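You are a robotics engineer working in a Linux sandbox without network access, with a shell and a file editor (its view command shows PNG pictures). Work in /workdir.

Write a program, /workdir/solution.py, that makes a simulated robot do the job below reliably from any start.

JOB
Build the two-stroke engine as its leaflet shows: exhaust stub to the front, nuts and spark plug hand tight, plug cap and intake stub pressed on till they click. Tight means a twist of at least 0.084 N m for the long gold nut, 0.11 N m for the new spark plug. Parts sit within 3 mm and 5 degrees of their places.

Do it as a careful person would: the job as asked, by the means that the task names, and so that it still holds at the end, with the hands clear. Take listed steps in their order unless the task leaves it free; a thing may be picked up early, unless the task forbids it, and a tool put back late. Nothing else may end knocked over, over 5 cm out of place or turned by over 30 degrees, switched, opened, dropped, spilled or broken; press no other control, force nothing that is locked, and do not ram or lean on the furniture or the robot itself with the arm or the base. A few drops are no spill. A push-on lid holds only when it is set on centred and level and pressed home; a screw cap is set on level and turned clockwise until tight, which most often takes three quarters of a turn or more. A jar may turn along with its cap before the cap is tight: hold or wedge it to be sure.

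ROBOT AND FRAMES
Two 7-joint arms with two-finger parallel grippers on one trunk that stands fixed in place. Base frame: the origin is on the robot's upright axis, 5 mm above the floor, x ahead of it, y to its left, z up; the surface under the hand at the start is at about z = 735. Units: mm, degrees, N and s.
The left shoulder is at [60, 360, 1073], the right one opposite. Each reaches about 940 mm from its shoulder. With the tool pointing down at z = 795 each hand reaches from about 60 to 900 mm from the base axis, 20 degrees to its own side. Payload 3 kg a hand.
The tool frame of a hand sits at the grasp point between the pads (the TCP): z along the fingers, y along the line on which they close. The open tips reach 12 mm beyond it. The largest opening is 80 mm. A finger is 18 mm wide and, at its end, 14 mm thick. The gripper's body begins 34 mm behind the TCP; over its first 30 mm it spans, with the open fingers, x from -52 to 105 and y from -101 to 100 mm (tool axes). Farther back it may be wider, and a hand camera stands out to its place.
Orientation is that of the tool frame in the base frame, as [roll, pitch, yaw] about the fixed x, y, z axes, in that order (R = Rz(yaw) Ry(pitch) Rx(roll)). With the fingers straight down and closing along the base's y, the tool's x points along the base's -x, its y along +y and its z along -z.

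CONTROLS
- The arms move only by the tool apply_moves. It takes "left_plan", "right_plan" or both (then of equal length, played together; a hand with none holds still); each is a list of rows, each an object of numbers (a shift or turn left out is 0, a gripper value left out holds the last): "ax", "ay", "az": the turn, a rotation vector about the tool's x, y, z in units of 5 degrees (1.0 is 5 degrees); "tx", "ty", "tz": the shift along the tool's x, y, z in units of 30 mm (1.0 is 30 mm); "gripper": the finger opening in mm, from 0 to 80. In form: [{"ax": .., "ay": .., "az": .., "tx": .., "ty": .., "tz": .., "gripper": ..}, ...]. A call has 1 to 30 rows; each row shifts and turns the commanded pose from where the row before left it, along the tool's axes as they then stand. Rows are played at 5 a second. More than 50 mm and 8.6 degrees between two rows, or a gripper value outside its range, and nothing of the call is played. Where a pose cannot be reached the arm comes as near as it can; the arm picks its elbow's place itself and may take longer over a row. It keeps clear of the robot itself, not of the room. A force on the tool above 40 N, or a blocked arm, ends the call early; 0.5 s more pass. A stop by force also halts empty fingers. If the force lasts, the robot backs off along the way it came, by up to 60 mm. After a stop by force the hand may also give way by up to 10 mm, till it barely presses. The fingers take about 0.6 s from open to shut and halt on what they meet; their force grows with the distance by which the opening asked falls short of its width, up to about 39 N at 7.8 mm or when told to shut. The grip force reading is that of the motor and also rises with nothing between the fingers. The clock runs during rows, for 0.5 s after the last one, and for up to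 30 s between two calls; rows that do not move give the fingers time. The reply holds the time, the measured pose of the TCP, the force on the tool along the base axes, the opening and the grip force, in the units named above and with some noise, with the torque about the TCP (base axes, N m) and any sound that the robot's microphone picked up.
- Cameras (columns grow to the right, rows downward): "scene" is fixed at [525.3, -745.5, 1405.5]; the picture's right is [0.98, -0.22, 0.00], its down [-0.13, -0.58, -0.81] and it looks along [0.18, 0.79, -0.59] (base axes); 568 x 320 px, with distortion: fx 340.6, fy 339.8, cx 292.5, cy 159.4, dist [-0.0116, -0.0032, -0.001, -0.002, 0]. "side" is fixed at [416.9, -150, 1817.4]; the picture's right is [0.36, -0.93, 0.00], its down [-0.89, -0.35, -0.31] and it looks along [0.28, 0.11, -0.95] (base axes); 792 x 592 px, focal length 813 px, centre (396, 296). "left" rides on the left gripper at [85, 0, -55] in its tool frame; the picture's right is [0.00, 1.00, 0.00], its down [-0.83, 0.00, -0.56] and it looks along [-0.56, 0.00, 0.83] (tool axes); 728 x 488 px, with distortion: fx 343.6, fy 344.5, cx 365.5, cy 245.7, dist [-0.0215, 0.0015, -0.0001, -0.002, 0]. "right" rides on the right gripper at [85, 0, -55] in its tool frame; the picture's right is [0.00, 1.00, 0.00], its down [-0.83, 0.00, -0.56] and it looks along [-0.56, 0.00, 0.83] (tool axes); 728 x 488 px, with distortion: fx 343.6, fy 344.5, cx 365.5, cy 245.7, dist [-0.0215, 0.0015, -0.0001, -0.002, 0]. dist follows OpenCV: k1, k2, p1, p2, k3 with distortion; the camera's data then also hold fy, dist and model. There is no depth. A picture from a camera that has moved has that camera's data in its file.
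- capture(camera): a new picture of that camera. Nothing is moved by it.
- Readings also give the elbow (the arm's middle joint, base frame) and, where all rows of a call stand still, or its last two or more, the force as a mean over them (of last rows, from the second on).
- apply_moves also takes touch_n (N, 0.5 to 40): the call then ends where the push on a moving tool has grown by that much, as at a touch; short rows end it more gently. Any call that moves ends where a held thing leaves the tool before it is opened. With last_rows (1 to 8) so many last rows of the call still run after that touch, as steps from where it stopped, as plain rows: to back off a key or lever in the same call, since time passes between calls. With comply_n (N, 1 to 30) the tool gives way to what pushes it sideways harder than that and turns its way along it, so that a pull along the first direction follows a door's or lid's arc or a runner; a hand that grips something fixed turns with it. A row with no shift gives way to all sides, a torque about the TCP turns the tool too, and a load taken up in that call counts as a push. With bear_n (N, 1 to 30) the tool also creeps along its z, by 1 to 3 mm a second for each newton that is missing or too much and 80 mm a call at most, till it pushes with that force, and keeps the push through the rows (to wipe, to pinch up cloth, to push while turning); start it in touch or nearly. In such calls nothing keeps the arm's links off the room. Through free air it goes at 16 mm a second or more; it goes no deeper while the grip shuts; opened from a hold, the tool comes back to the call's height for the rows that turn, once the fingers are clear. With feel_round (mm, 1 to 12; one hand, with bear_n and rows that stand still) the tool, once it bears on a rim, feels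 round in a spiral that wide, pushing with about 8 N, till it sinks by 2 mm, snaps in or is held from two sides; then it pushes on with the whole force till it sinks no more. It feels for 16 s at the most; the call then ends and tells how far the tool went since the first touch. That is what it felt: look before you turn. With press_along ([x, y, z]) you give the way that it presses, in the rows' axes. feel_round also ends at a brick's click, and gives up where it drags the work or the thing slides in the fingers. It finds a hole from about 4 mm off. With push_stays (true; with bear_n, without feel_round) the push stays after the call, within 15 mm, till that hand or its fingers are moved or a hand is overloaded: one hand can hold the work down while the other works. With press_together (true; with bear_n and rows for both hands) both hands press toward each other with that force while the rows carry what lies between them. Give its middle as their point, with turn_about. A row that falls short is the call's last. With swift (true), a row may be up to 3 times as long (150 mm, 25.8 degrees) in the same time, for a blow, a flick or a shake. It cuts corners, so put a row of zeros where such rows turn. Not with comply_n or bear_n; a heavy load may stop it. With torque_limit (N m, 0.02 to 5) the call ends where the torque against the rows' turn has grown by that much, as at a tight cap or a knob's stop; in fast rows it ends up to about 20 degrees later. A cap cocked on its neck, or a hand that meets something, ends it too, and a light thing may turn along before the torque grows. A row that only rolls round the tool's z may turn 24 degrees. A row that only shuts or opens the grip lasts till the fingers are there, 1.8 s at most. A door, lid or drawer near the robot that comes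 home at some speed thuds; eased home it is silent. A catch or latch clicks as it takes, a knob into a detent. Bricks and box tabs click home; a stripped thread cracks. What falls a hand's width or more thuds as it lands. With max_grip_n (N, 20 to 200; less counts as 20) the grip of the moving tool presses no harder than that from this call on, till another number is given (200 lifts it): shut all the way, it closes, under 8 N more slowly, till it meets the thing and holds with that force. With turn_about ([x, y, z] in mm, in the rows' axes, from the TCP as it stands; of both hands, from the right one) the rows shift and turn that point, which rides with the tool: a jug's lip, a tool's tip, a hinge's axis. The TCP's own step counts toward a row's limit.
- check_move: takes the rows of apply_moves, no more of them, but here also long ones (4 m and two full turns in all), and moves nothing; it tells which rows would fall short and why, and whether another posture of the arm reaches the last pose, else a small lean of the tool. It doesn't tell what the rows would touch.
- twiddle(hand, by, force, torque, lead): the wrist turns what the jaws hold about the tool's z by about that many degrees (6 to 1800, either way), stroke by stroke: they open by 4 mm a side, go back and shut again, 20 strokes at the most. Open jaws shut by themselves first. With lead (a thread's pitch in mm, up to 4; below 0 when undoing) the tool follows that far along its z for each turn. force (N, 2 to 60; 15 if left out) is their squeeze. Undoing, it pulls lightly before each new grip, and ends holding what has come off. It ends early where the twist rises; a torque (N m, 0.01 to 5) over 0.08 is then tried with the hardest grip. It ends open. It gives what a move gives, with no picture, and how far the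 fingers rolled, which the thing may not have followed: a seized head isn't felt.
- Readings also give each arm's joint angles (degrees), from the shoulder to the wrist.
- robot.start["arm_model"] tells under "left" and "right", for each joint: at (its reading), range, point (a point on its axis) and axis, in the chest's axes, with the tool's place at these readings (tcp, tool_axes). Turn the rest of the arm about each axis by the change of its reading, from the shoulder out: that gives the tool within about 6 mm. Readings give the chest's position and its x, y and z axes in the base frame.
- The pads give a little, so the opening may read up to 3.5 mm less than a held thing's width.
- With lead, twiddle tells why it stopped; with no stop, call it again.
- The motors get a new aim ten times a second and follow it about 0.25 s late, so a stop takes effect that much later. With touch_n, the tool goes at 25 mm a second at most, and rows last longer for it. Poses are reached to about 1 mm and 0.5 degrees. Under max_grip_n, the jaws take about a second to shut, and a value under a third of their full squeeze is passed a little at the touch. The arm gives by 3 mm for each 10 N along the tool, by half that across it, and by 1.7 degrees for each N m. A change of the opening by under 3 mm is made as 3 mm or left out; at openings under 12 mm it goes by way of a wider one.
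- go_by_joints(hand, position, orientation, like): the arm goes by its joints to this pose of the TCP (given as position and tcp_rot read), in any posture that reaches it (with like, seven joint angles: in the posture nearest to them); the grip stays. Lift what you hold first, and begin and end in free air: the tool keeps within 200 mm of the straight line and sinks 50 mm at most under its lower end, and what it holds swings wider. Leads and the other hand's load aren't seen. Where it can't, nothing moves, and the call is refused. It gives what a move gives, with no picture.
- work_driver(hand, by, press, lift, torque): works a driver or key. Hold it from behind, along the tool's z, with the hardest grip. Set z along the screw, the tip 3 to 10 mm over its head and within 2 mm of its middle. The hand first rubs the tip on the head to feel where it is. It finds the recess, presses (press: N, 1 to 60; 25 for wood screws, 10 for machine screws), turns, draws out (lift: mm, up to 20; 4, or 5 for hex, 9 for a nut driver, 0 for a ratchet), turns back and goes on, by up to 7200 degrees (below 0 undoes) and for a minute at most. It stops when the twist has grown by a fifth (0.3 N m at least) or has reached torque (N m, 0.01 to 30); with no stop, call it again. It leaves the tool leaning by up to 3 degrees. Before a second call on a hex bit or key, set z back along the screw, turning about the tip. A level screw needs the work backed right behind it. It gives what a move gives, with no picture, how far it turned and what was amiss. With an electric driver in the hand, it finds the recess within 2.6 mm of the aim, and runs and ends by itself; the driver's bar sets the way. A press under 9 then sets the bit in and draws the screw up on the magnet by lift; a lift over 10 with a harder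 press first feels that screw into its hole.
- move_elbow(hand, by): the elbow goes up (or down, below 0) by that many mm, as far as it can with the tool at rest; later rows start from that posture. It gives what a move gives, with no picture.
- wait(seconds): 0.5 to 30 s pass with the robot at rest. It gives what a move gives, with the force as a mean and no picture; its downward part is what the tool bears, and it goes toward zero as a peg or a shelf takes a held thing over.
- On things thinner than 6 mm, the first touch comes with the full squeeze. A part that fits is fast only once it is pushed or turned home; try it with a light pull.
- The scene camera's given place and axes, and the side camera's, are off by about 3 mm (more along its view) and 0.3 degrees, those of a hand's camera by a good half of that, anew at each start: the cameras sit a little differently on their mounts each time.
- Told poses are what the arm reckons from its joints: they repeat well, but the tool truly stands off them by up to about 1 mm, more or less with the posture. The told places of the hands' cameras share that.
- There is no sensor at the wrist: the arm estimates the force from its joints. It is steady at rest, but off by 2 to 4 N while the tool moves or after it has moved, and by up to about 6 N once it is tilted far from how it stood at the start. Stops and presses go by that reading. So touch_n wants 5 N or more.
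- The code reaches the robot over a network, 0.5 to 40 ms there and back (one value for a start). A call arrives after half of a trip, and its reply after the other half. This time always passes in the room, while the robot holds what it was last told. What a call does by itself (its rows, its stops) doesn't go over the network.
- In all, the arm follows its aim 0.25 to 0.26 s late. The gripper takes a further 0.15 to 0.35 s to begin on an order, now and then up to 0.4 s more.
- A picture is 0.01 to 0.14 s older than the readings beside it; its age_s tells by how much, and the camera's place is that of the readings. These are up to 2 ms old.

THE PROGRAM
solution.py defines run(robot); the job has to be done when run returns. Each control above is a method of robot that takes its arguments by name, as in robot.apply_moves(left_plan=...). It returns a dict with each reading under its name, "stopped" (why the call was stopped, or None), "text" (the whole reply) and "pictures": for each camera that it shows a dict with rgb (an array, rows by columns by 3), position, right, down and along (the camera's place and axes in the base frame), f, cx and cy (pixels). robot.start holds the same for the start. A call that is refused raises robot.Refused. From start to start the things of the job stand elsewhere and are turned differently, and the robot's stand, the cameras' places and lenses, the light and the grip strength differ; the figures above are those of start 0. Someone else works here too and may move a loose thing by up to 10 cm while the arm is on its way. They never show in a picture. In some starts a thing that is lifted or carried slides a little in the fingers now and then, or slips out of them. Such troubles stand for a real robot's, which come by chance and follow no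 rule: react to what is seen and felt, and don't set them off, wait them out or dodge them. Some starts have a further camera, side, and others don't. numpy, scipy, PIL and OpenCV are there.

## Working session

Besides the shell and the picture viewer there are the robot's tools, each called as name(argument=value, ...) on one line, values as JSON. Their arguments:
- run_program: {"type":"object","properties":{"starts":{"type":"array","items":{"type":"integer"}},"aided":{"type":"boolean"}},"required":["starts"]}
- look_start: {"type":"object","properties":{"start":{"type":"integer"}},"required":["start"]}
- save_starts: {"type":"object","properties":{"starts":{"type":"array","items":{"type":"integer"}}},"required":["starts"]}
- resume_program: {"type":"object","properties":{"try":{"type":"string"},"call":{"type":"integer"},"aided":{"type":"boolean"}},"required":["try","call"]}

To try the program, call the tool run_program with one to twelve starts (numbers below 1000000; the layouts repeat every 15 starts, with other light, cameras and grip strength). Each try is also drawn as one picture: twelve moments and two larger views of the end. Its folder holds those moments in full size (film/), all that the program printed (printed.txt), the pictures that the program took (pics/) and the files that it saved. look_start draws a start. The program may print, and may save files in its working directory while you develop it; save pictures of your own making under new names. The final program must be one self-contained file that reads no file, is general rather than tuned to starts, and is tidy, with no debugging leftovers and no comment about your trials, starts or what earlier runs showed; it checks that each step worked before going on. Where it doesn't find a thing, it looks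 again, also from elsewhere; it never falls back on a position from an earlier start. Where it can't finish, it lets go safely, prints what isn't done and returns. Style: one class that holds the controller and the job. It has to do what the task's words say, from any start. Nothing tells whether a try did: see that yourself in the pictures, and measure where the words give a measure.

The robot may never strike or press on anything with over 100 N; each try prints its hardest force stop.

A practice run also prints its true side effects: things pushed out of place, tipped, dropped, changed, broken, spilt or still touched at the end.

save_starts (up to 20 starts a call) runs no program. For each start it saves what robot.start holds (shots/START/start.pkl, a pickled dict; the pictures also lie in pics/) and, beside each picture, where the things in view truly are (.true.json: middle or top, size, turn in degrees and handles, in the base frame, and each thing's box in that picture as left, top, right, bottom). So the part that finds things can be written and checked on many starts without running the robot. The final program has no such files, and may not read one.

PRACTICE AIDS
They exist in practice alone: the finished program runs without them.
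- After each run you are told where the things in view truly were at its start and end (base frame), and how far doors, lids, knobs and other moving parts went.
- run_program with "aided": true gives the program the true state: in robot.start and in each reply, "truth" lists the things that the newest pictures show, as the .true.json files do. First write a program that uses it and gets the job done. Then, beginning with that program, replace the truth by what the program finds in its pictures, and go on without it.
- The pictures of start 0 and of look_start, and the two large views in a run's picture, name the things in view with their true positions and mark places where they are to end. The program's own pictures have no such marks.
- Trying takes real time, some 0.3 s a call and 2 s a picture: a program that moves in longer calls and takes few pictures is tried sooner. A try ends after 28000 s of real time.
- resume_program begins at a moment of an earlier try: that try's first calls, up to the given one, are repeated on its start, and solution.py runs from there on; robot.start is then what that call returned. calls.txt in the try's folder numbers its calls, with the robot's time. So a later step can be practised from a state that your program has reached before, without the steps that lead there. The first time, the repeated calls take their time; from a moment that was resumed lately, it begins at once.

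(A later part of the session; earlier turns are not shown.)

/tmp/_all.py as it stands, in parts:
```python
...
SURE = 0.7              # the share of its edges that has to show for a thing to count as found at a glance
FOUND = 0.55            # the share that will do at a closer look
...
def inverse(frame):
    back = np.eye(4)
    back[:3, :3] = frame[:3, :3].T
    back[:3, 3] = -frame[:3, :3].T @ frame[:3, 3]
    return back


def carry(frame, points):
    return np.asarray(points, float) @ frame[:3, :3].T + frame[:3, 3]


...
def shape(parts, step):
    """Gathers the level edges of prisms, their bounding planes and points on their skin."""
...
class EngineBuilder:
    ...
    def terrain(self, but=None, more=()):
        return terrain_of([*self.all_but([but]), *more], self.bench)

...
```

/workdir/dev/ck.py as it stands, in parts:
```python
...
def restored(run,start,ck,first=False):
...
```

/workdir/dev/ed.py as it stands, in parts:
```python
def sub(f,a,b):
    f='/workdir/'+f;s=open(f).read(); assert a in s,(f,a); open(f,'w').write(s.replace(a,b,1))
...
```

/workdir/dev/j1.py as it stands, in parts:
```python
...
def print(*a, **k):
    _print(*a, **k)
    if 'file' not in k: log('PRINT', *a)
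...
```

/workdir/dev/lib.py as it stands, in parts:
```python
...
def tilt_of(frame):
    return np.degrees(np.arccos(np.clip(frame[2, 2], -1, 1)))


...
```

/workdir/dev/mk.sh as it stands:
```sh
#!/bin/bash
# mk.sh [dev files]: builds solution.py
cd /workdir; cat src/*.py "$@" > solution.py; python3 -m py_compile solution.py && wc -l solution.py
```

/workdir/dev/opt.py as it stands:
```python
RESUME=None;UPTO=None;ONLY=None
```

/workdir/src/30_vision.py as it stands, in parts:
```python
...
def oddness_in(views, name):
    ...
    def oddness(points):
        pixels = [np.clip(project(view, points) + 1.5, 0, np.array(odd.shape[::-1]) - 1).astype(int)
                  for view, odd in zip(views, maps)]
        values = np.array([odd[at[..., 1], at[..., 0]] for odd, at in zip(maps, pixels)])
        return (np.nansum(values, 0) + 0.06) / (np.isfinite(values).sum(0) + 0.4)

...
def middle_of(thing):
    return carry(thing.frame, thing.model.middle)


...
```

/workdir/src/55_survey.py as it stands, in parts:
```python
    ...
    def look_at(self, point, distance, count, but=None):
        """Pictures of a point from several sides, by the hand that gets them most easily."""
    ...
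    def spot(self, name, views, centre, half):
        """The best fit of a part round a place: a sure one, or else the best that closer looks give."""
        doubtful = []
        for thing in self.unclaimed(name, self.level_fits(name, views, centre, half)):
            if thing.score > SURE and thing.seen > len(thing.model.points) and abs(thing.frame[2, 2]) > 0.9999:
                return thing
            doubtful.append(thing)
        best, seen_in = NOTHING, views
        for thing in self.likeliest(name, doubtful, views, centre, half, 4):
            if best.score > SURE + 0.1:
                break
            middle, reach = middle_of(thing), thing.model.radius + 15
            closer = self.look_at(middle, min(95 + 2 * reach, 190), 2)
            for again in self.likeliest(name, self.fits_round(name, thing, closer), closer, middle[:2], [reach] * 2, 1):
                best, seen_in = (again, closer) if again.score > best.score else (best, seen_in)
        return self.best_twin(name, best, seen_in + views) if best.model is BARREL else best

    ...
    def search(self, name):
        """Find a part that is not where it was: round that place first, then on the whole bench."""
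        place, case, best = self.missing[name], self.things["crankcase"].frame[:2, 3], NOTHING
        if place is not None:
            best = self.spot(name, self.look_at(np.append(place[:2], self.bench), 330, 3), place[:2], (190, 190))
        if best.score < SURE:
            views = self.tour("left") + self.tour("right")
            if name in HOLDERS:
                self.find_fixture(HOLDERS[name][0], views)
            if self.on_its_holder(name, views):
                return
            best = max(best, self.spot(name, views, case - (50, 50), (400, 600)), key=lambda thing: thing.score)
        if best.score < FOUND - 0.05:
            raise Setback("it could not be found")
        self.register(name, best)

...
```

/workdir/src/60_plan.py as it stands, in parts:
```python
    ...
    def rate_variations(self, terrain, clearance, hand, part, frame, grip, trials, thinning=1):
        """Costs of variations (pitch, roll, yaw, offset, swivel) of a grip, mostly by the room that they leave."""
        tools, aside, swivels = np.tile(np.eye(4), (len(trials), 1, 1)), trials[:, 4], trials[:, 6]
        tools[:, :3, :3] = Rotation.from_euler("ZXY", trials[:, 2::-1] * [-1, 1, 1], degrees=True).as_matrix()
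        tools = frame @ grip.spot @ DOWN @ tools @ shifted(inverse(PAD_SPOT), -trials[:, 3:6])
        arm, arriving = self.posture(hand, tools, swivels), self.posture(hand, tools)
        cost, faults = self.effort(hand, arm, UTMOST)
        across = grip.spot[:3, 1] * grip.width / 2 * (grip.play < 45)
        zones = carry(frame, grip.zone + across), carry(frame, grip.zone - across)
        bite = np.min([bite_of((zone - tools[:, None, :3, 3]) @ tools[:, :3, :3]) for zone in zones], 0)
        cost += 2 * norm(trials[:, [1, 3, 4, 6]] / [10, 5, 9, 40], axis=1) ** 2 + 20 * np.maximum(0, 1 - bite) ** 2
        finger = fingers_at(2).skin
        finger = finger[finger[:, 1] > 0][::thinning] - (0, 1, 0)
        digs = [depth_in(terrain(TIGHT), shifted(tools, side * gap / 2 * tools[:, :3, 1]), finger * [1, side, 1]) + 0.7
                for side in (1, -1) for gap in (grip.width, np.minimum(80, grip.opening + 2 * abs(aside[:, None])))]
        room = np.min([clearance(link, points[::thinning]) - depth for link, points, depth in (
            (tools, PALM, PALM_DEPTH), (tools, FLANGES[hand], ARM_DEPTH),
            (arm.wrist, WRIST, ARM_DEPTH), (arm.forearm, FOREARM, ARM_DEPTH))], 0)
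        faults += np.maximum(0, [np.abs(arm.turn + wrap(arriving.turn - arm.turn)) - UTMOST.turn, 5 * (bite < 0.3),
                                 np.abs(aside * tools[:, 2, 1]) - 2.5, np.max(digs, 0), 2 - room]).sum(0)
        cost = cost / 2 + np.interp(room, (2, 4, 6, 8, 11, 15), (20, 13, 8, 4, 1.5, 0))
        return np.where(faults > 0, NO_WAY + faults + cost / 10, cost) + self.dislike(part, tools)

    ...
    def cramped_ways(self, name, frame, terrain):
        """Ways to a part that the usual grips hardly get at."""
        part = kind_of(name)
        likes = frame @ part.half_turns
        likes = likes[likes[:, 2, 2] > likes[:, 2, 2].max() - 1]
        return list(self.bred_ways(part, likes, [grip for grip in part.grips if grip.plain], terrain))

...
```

```bash
cd /workdir && export OMP_NUM_THREADS=1 && cp -r src old/src_039 && python - <<'E'
exec(open('dev/ed.py').read())
sub('src/30_vision.py',"""        values = np.array([odd[at[..., 1], at[..., 0]] for odd, at in zip(maps, pixels)])
""","""        values = np.reshape([odd[at[..., 1], at[..., 0]] for odd, at in zip(maps, pixels)], (-1, *points.shape[:-1]))
""")
sub('src/55_survey.py',"""            closer = self.look_at(middle, min(95 + 2 * reach, 190), 2)
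""","""            if not (closer := self.look_at(middle, min(95 + 2 * reach, 190), 2)):
                continue
""")
sub('src/55_survey.py',"""        if best.score < FOUND - 0.05:
""","""        strayed = norm(middle_of(best) - place) if best.model and place is not None else 0.0
        if best.score < np.interp(strayed, (300, 500), (FOUND - 0.05, SURE + 0.05)):
""")
sub('src/60_plan.py',"""        cost += 2 * norm(trials[:, [1, 3, 4, 6]] / [10, 5, 9, 40], axis=1) ** 2 + 20 * np.maximum(0, 1 - bite) ** 2
""","""        cost += 2 * norm(trials[:, [1, 3, 4, 6]] / [10, 5, 9, 40], axis=1) ** 2
        cost += (20 + 8 * np.abs(aside)) * np.maximum(0, 1 - bite) ** 2     # a pad's edge would push the part away
""")
E
cat > /tmp/a.py <<'E'
exec(open('/workdir/dev/f0.py').read())
s=restored('039','221',128)
s.shunned=[]
B=inverse(s.things['crankcase'].frame)
for seed in range(2):
  for w in s.cramped_ways('dowel 2',s.things['dowel 2'].frame,s.terrain('dowel 2')):
    f=w.like@w.tool
    print(w.hand,round(w.cost,1),'tilt',round(180-tilt_of(f)),'open',round(w.grip.opening),(B@f)[:3,3],carry(inverse(w.tool),[[0,0,0],[0,0,15]]).ravel())
E
python /tmp/a.py; for s in 220 223 226 228; do echo == $s; grep -n "PRINT\|above 40\|force stop" runs/039_start$s/log.txt | cut -c1-220; done
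```

```text
left 22.6 tilt 56 open 22 [-58.22  21.02  22.72] [-7.06  0.84 16.13  5.36  0.86  7.71]
right 36.1 tilt 24 open 68 [-56.54  43.68  23.86] [ 0.43 23.79 17.52  6.56 23.67  3.83]
left 23.5 tilt 56 open 22 [-58.16  20.79  22.9 ] [-7.27  0.81 16.15  5.17  0.66  7.76]
right 35.6 tilt 25 open 68 [-55.72  43.9   23.87] [-0.1  23.32 18.14  6.12 23.65  4.49]
== 220
14:PRINT The reed valve: it was no longer at its place.
90:PRINT The dowel: it slipped out of the fingers.
133:PRINT The cylinder barrel: it does not sit right.
374:PRINT fitted 18
== 223
262:PRINT The reed valve: it was no longer at its place.
307:PRINT fitted 18
== 226
46:PRINT The plug cap: it slipped out of the fingers.
130:PRINT The copper head gasket: it slipped out of the fingers.
142:PRINT The copper head gasket: it slipped out of the fingers.
180:PRINT The washer: it slipped out of the fingers.
365:PRINT fitted 18
== 228
52:PRINT The dowel: it had to be put aside.
354:PRINT fitted 18
```

```bash
cd /workdir && echo "RESUME='/workdir/runs/039_start221/ck128.pkl';UPTO=None;ONLY=['dowel 2']" > dev/opt.py && dev/mk.sh dev/devmix.py dev/opt.py dev/j1.py; cat dev/j1.py | tail -60; grep -v joints runs/039_start220/log.txt | sed -n 95,135p | cut -c1-200
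```

```text
2117 solution.py

def wrapm(name, after):
    old = getattr(EngineBuilder, name)
    def new(s, *a, **k):
        t0 = time.process_time(); r = old(s, *a, **k); s.dt = time.process_time() - t0
        after(s, r, *a, **k); return r
    setattr(Dev, name, new)
def rel(s, f): return fs(inverse(s.things['crankcase'].frame) @ f)
def ttilt(f): return f'{np.degrees(np.arccos(min(1,-f[2,2]))):.0f}'
def real_wrist(s, w):
    return f"turn err {SIDE[w.hand] * (s.reading[w.hand + '_joint angles'][6] + 45) - s.posture(w.hand, s.tool(w.hand), w.swivel).turn:.1f}"
def dway(s, r, n):
    f = r.like @ r.tool; a = s.posture(r.hand, f, r.swivel)
    return f'{r.hand} c{r.cost:.0f} det{getattr(r,"detour",9)} tilt {ttilt(f)} grip {ttilt(r.grip.frame)} w{r.grip.width} yaw {yaw_of(f):.0f} turn {a.turn:.0f} span {a.span:.0f} open {r.grip.opening:.0f}' + f' CRAMPED swivel {r.swivel:.0f}' * bool(r.cramped)
wrapm('next_way', lambda s, r, n, *a, **k: log('PLAN', n, r and dway(s, r, n), f'{s.dt:.0f}s'))
wrapm('last_resort', lambda s, r, n: log('PLAN', n, r and dway(s, r, n), 'LAST', f'{s.dt:.0f}s'))
wrapm('approach', lambda s, r, n, w: log(' at', show(s.things[n]), real_wrist(s, w) if w.cost > 8 else ''))
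wrapm('check_hold', lambda s, r: log(f' hold #{s.ncall}', fs(DOWN @ s.load().frame), f'{s.load().score:.2f}/{s.load().seen}', 'firm' if s.load().slack[0] < .05 else 'LOOSE', s.gap(s.hand)))
wrapm('line_up', lambda s, r, *a: log(' line_up', r and (rel(s, r.frame), f'drop {r.drop:.1f}')))
wrapm('lower', lambda s, r, f, hs, e: log(f' lower {r} {e:.1f}', fs(inverse(f) @ s.tool(s.hand) @ s.load().frame)))
wrapm('on_guide', lambda s, r, n, v, *a, **k: log(f' guide #{s.ncall} h {r.height:.1f}', rel(s, r.frame), f'{r.score:.2f}/{r.seen}'))
wrapm('ring_shows', lambda s, r, n, v: log(f' ring #{s.ncall}', r, colour_of(v, s.seat_of(n).frames[0], kind_of(n).face, n), s.colours[n], colour_of(v, raised(s.things['head'].frame, 23.7), 10.5, n) if 'head' in s.fitted else ''))
wrapm('work_in', lambda s, r, n: log(' worked', [(round(c[2] - s.bench - 7.5, 1), t) for c, _, t in s.tr('dowel')]))
wrapm('spot', lambda s, r, n, *a, **k: True and log(f' spot #{s.ncall}', n, r.model is not None and show(r)))
wrapm('survey', lambda s, r: s.save('survey'))
_print = print
def print(*a, **k):
    _print(*a, **k)
    if 'file' not in k: log('PRINT', *a)
def _install(s, n):
    s.save(n); log(time.ctime())
    return EngineBuilder.install(s, n)
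Dev.install = _install
def _lose(s, n, *a):
    log(f' LOSE #{s.ncall}', n, a[0], s.tr(kind_of(n).label.split()[-1])); EngineBuilder.lose(s, n, *a)
Dev.lose = _lose
def _search(s, n):
    s.nsearch = getattr(s, 'nsearch', 0)
    if s.nsearch >= 2: raise RuntimeError('search failed twice')
    s.save('search')
    try: EngineBuilder.search(s, n)
    except Setback: s.nsearch += 1; raise
    finally: log(' TRUE', s.tr(kind_of(n).label.split()[-1]))
Dev.search = _search
def run(robot):
    s = Dev(robot)
    try:
        if RESUME:
            s.restore(RESUME)
            for n in list(SEATS)[len(s.fitted):UPTO]: s.install(n)
        else:
            s.read_start(); s.survey(); s.clear_the_engine()
            for n in ONLY or list(SEATS)[:UPTO]: s.install(n)
    except Exception as e: log(traceback.format_exc()); print('FAILED', repr(e))
    for h in HANDS: s.park(h)
    print('fitted', len(s.fitted))
 line_up ('[-0.23 -0.06 94.49] r[ 0.    0.   -0.51]', 'drop 8.5')
  #355 apply_moves left {'touch_n': 6} p[673.7, 27.9, 914.3] F[1.4, 0.6, -6.8] gap 24.1/30.8 stopped in row 24 (left hand): TOUCH
 lower True 11.5 [ 0.47 -0.51  8.85] r[-0.26 -0.08 -0.04]
 guide #359 h 9.0 [ -0.77  -0.24 102.96] r[-0.11  1.17  0.06] 0.92/665
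PRINT The cylinder barrel: it does not sit right.
PLAN barrel left c0 det0 tilt 1 grip 0 w26.5 yaw 102 turn -3 span 613 open 38 0s
 at [703.16  35.41 848.1 ] yaw -77.72 tilt 1.12 score 0.87 n 1915 
  #369 apply_moves left {'max_grip_n': 200} p[673.0, 28.3, 910.7] F[4.7, 0.1, 0.8] gap 24.3/31.1 
 hold #372 [  1.01  30.92 -63.14] r[ 0.34 -1.47  0.38] 0.87/624 LOOSE 24.1
 hold #376 [  1.33  31.65 -66.33] r[ 1.1  -1.9   0.19] 0.91/636 LOOSE 24.1
 hold #381 [  1.3   31.67 -66.32] r[ 1.1  -1.89  0.2 ] 0.92/636 firm 24.1
 line_up ('[ 0.22  0.24 93.05] r[ 0.   -0.   -0.18]', 'drop 7.5')
  #383 apply_moves left {'touch_n': 6} p[674.8, 28.6, 905.9] F[0.9, -0.1, -4.2] gap 24.1/30.4 stopped in row 25 (left hand): TOUCH
 lower True 10.5 [-0.87  0.78  0.79] r[ 0.21 -0.19  0.25]
 guide #387 h 0.6 [-0.96  0.87 94.56] r[0.13 0.1  0.07] 0.92/653
CHECKPOINT copper call 387 clock 712.2
Mon Jan  4 19:01:33 2027
PLAN copper left c0 det0 tilt 0 grip 0 w64 yaw -172 turn 53 span 549 open 76 0s
 at [688.98 363.04 761.  ] yaw -82.13 tilt 0.02 score 0.90 n 939 
  #398 apply_moves left {'max_grip_n': 20} p[689.4, 363.1, 770.7] F[1.1, 1.3, 0.2] gap 63.2/17.9 
 hold #401 [-0.23 -0.27 -9.88] r[  0.16  -0.24 -90.35] 0.83/283 firm 63.2
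 hold #405 [-0.22 -0.31 -9.88] r[  0.14  -0.26 -90.36] 0.85/283 firm 63.2
 hold #411 [-0.22 -0.29 -9.88] r[  0.12  -0.27 -90.37] 0.81/283 firm 63.2
 line_up ('[  0.24   0.77 154.55] r[ 0.    0.   -0.12]', 'drop 5.7')
 lower True 38.0 [-0.06  0.15  6.02] r[-0.25 -0.1  -0.1 ]
 ring #417 True [4.79 4.24 3.91] [4.39 3.78 3.46] 
CHECKPOINT head call 417 clock 747.8
Mon Jan  4 19:02:10 2027
PLAN head left c0 det0 tilt 0 grip 0 w34 yaw -148 turn 90 span 590 open 44 0s
 at [715.39 216.47 745.31] yaw -57.77 tilt 0.07 score 0.94 n 1689 
  #427 apply_moves left {'max_grip_n': 200} p[715.3, 216.9, 770.5] F[0.1, -0.5, 0.6] gap 33.8/31.2 
 hold #430 [ -0.14  -0.23 -25.56] r[  0.24  -0.03 -89.97] 0.91/497 firm 33.8
 hold #434 [ -0.13  -0.17 -25.61] r[  0.31   0.07 -89.92] 0.91/496 firm 33.8
 hold #437 [ -0.11  -0.15 -25.63] r[  0.35   0.13 -89.92] 0.91/496 firm 33.8
 line_up ('[ -0.08   0.61 156.1 ] r[ 0.   0.  -0.1]', 'drop 0.0')
 lower True 3.0 [0.99 0.28 0.32] r[0.04 0.1  0.34]
 guide #443 h 0.0 [  0.92   1.06 156.55] r[0.14 0.14 0.16] 0.92/512
CHECKPOINT washer 1 call 443 clock 778.7
Mon Jan  4 19:02:47 2027
PLAN washer 1 right c1 det0 tilt 12 grip 12 w16.5 yaw -158 turn -34 span 617 open 28 0s
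 at [ 769.79 -178.79  768.95] yaw 22.28 tilt 0.00 score 0.74 n 311 
```

resume_program(try="039_start221", call=128)

```text
start 221: the program ran to its end; ended at 1771 s after 602 calls; force stops 0; side effects: none; picture: runs/040_start221/film.png
truly, at the start (base frame, mm): green base gasket middle [737.0, 140.0, 762.0], turned -102.0 degrees; copper head gasket middle [845.0, 117.0, 762.0], turned -102.0 degrees; finned cylinder barrel middle [509.0, -202.0, 776.0], turned -42.0 degrees; small finned head middle [796.0, -7.0, 758.0], turned 93.0 degrees; hollow dowel middle [827.0, -193.0, 753.0], turned -73.0 degrees; hollow dowel middle [712.0, -135.0, 761.0], turned 88.0 degrees; thick black washer middle [558.0, -369.0, 770.0], turned -100.0 degrees; thick black washer middle [550.0, -419.0, 770.0], turned -100.0 degrees; thick black washer middle [541.0, -468.0, 770.0], turned -100.0 degrees; thick black washer middle [532.0, -517.0, 770.0], turned -100.0 degrees; reed valve middle [773.0, -463.0, 762.0], turned -90.0 degrees; long gold nut middle [507.0, -360.0, 768.0], turned -100.0 degrees; long gold nut middle [499.0, -409.0, 768.0], turned -100.0 degrees; long gold nut middle [490.0, -459.0, 768.0], turned -100.0 degrees; long gold nut middle [481.0, -508.0, 768.0], turned -100.0 degrees; new spark plug middle [600.0, -478.0, 784.0], turned -100.0 degrees
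truly, at the end (base frame, mm): green base gasket middle [681.0, -177.0, 838.0], turned -104.0 degrees; copper head gasket middle [681.0, -178.0, 901.0], turned -104.0 degrees; finned cylinder barrel middle [671.0, -175.0, 870.0], turned -104.0 degrees; small finned head middle [681.0, -177.0, 915.0], turned 76.0 degrees; hollow dowel middle [701.0, -211.0, 840.0], turned -18.0 degrees; hollow dowel middle [660.0, -143.0, 840.0], turned 48.0 degrees; thick black washer middle [714.0, -157.0, 930.0], turned -84.0 degrees; thick black washer middle [646.0, -197.0, 930.0], turned -76.0 degrees; thick black washer middle [700.0, -211.0, 930.0], turned -74.0 degrees; thick black washer middle [660.0, -144.0, 930.0], turned -60.0 degrees; reed valve middle [661.0, -258.0, 808.0], turned -104.0 degrees; long gold nut middle [714.0, -157.0, 940.0], turned -54.0 degrees; long gold nut middle [647.0, -198.0, 940.0], turned -70.0 degrees; long gold nut middle [701.0, -211.0, 940.0], turned -94.0 degrees; long gold nut middle [660.0, -143.0, 940.0], turned -75.0 degrees; new spark plug middle [681.0, -177.0, 948.0], turned -53.0 degrees
fitted 18
```

```bash
cd /workdir && grep -v joints runs/040_start221/log.txt | head -24 | cut -c1-200; grep PRINT runs/040_start221/log.txt; echo; grep -n "40 N\|40N\|above" runs/039_start223/log.txt | cut -c1-300; echo; grep -v joints runs/039_start226/log.txt | grep -n "" | sed -n '/CHECKPOINT copper/,/CHECKPOINT washer 1/p' | cut -c1-200
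```

```text
CHECKPOINT dowel 2 call 128 clock 206.3
Mon Jan  4 20:02:33 2027
PLAN dowel 2 right c42 det1 tilt 24 grip 24 w10.5 yaw -104 turn 10 span 686 open 67 CRAMPED swivel -26 31s
PLAN dowel 2 right c46 det1 tilt 25 grip 25 w10.5 yaw -104 turn -15 span 697 open 73 CRAMPED swivel 55 29s
 at [ 711.56 -134.75  752.48] yaw 75.74 tilt 0.00 score 0.89 n 393 turn err -0.9
  #144 apply_moves right {'max_grip_n': 200} p[735.6, -133.8, 769.4] F[0.9, -0.1, 1.5] gap 9.5/25.0 
 hold #147 [ -0.62  -0.13 -16.28] r[ -0.   -20.3    0.03] 0.76/53 LOOSE 9.5
 hold #153 [ -0.61  -0.25 -16.27] r[ -0.   -20.3    0.03] 0.75/53 firm 9.5
 hold #157 [ -0.61  -0.29 -16.27] r[ -0.01 -20.29   0.04] 0.74/53 firm 9.5
 line_up ('[-120. -135.    0.] r[  0.    -0.   133.93]', 'drop 0.1')
  #158 apply_moves right {'touch_n': 6} p[583.4, -24.9, 762.1] F[0.6, 0.3, 1.2] gap 9.5/24.7 stopped in row 4 (right hand): TOUCH
 lower True 8.0 [0.09 0.1  2.38] r[ 0.   -0.19  0.04]
PLAN dowel 2 right c0 det0 tilt 0 grip 0 w10.5 yaw -135 turn -33 span 538 open 20 0s
 at [580.78 -26.21 744.3 ] yaw 45.00 tilt 0.00 score 0.90 n 314 
  #171 apply_moves right {'max_grip_n': 200} p[580.5, -25.8, 760.1] F[-0.7, 0.2, 1.3] gap 10.0/24.9 
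 hold #174 [  0.36  -0.24 -16.24] r[-0.01 -0.3  -0.  ] 0.79/57 LOOSE 10.0
 hold #178 [  0.36  -0.22 -16.25] r[-0.01 -0.29 -0.01] 0.79/57 firm 10.0
 hold #182 [  0.36  -0.21 -16.25] r[-0.01 -0.3  -0.01] 0.81/57 firm 10.0
 line_up ('[-28.32 -27.4   87.38] r[  0.  -0. 135.]', 'drop 60.3')
  #183 apply_moves right {'touch_n': 6} p[660.6, -143.1, 955.4] F[0.6, 0.3, 2.1] gap 10.0/24.7 stopped in row 6 (right hand): TOUCH
  #184 apply_moves right {'bear_n': 9, 'press_along': [-0.006981260297961551, 1.22514845490862e-16, 0.9999756307053947], 'feel_round': 3} p[660.9, -142.6, 907.5] F[0.0, -0.3, 0.9] gap 9.5/25.0 the rig
 lower True 101.0 [ 0.84  0.16 59.21] r[-0.01  0.2  -0.07]
 guide #188 h 4.2 [-28.14 -28.16  91.73] r[ 0.28  1.28 -0.  ] 0.78/93
 at [ 659.9  -143.41  832.15] yaw 151.07 tilt 0.00 score 0.78 n 93 turn err -0.3
PRINT fitted 18

92:  #266 apply_moves left {'bear_n': 9, 'press_along': [0.4035452963523901, 0.0015969050619512037, 0.9149582742869122], 'feel_round': 3} p[660.4, 28.0, 906.5] F[-1.8, -0.5, -0.3] gap 63.1/17.8 the left tool went since the first touch: [0.0, 0.9, 0.0] | stopped in row 5 (left hand): the force on the

92:CHECKPOINT copper call 318 clock 589.6
93:Mon Jan  4 18:59:48 2027
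94:PLAN copper left c0 det0 tilt 0 grip 0 w64 yaw -166 turn 63 span 481 open 76 0s
95: at [614.83 317.97 746.88] yaw -76.11 tilt 0.05 score 0.88 n 939 
96:  #332 apply_moves left {'max_grip_n': 20} p[615.1, 318.5, 756.0] F[0.6, -0.5, -2.4] gap 63.1/17.7 
97: hold #335 [-0.48  0.02 -9.03] r[ -0.04   0.01 -89.74] 0.85/283 firm 63.1
98:  #337 apply_moves left {} p[554.4, 118.8, 825.8] F[-0.8, 0.4, -2.0] gap 49.8/0.0 stopped in row 12 (left hand): the held thing left the tool; the commanded pose is now the measured one
99: LOSE #338 copper [554.3 118.5 826. ] []
100:PRINT The copper head gasket: it slipped out of the fingers.
101:CHECKPOINT search call 338 clock 617.9
102: spot #347 copper [560.18 155.05 731.45] yaw 104.05 tilt 0.01 score 0.80 n 939
103: TRUE []
104:PLAN copper right c1 det0 tilt 0 grip 0 w64 yaw -166 turn -77 span 642 open 76 0s
105: at [561.2  155.06 731.17] yaw -75.86 tilt 0.01 score 0.93 n 939 
106:  #360 apply_moves right {'max_grip_n': 20} p[561.5, 156.0, 742.9] F[-2.0, 1.2, 4.2] gap 63.1/18.1 
107: hold #363 [ -0.77   0.4  -12.02] r[ -0.05   0.26 -89.89] 0.90/284 LOOSE 63.1
108:  #365 apply_moves right {} p[550.6, 115.8, 844.2] F[-3.0, 1.2, 0.6] gap 38.4/0.3 stopped in row 4 (right hand): the held thing left the tool; the commanded pose is now the measured one
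109: LOSE #366 copper [550.7 115.7 844.2] []
110:PRINT The copper head gasket: it slipped out of the fingers.
111:CHECKPOINT search call 366 clock 661.8
112: spot #375 copper [555.62 141.56 731.47] yaw 30.38 tilt 0.01 score 0.91 n 939
113: TRUE []
114:PLAN copper right c1 det0 tilt 0 grip 0 w64 yaw -150 turn -60 span 629 open 76 0s
115: at [555.63 141.93 731.18] yaw 30.44 tilt 0.02 score 0.92 n 939 
116:  #386 apply_moves right {'max_grip_n': 20} p[555.9, 142.1, 742.9] F[-2.0, -0.6, 3.8] gap 63.1/18.1 
117: hold #389 [ -0.43   0.38 -11.81] r[ 0.04  0.13 -0.  ] 0.87/282 firm 63.1
118: hold #393 [ -0.46   0.41 -11.87] r[ 0.06  0.13 -0.03] 0.77/282 firm 63.1
119: hold #398 [ -0.47   0.38 -11.91] r[0.08 0.12 0.04] 0.78/282 firm 63.1
120: line_up ('[ -0.48   0.06 156.41] r[  -0.      0.   -179.84]', 'drop 5.7')
121: lower True 38.0 [0.12 0.59 5.61] r[0.27 0.02 0.1 ]
122: ring #404 True [5.03 4.48 3.89] [4.61 3.91 3.3 ] 
123:CHECKPOINT head call 404 clock 706.5
124:Mon Jan  4 19:01:36 2027
125:PLAN head left c0 det0 tilt 0 grip 0 w34 yaw 178 turn 58 span 633 open 44 0s
126: at [746.87 175.21 731.23] yaw -91.95 tilt 0.07 score 0.92 n 1697 
127:  #416 apply_moves left {'max_grip_n': 200} p[746.8, 175.2, 756.1] F[-4.3, 0.9, 3.3] gap 33.6/37.7 
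128: hold #419 [ -0.02  -0.02 -25.  ] r[  0.08  -0.06 -90.2 ] 0.88/495 firm 33.6
129: hold #423 [ -0.01   0.04 -25.03] r[  0.08  -0.01 -90.16] 0.86/495 firm 33.6
130: hold #427 [ -0.     0.04 -25.06] r[  0.07   0.02 -90.16] 0.88/495 firm 33.6
131: line_up ('[ -0.12   0.45 156.37] r[-0.    0.    0.46]', 'drop 0.0')
132:  #429 apply_moves left {'touch_n': 6} p[676.7, -0.9, 913.1] F[-1.2, -1.1, -2.2] gap 33.6/38.2 stopped in row 9 (left hand): TOUCH
133: lower True 3.0 [-0.1   0.21  0.5 ] r[-0.17  0.05  0.2 ]
134: guide #433 h 0.1 [  0.06   0.99 156.62] r[0.18 0.07 0.68] 0.90/525
135:CHECKPOINT washer 1 call 433 clock 748.4
```

```bash
cd /workdir && echo "RESUME=None;UPTO=None;ONLY=None" > dev/opt.py && dev/mk.sh dev/devmix.py dev/opt.py dev/j1.py; df -h /workdir | tail -1; free -m | head -2
```

```text
2117 solution.py
/dev/vda        252G   14G   68G  17% /
               total        used        free      shared  buff/cache   available
Mem:            3984         315        3720          13         144        3668
```

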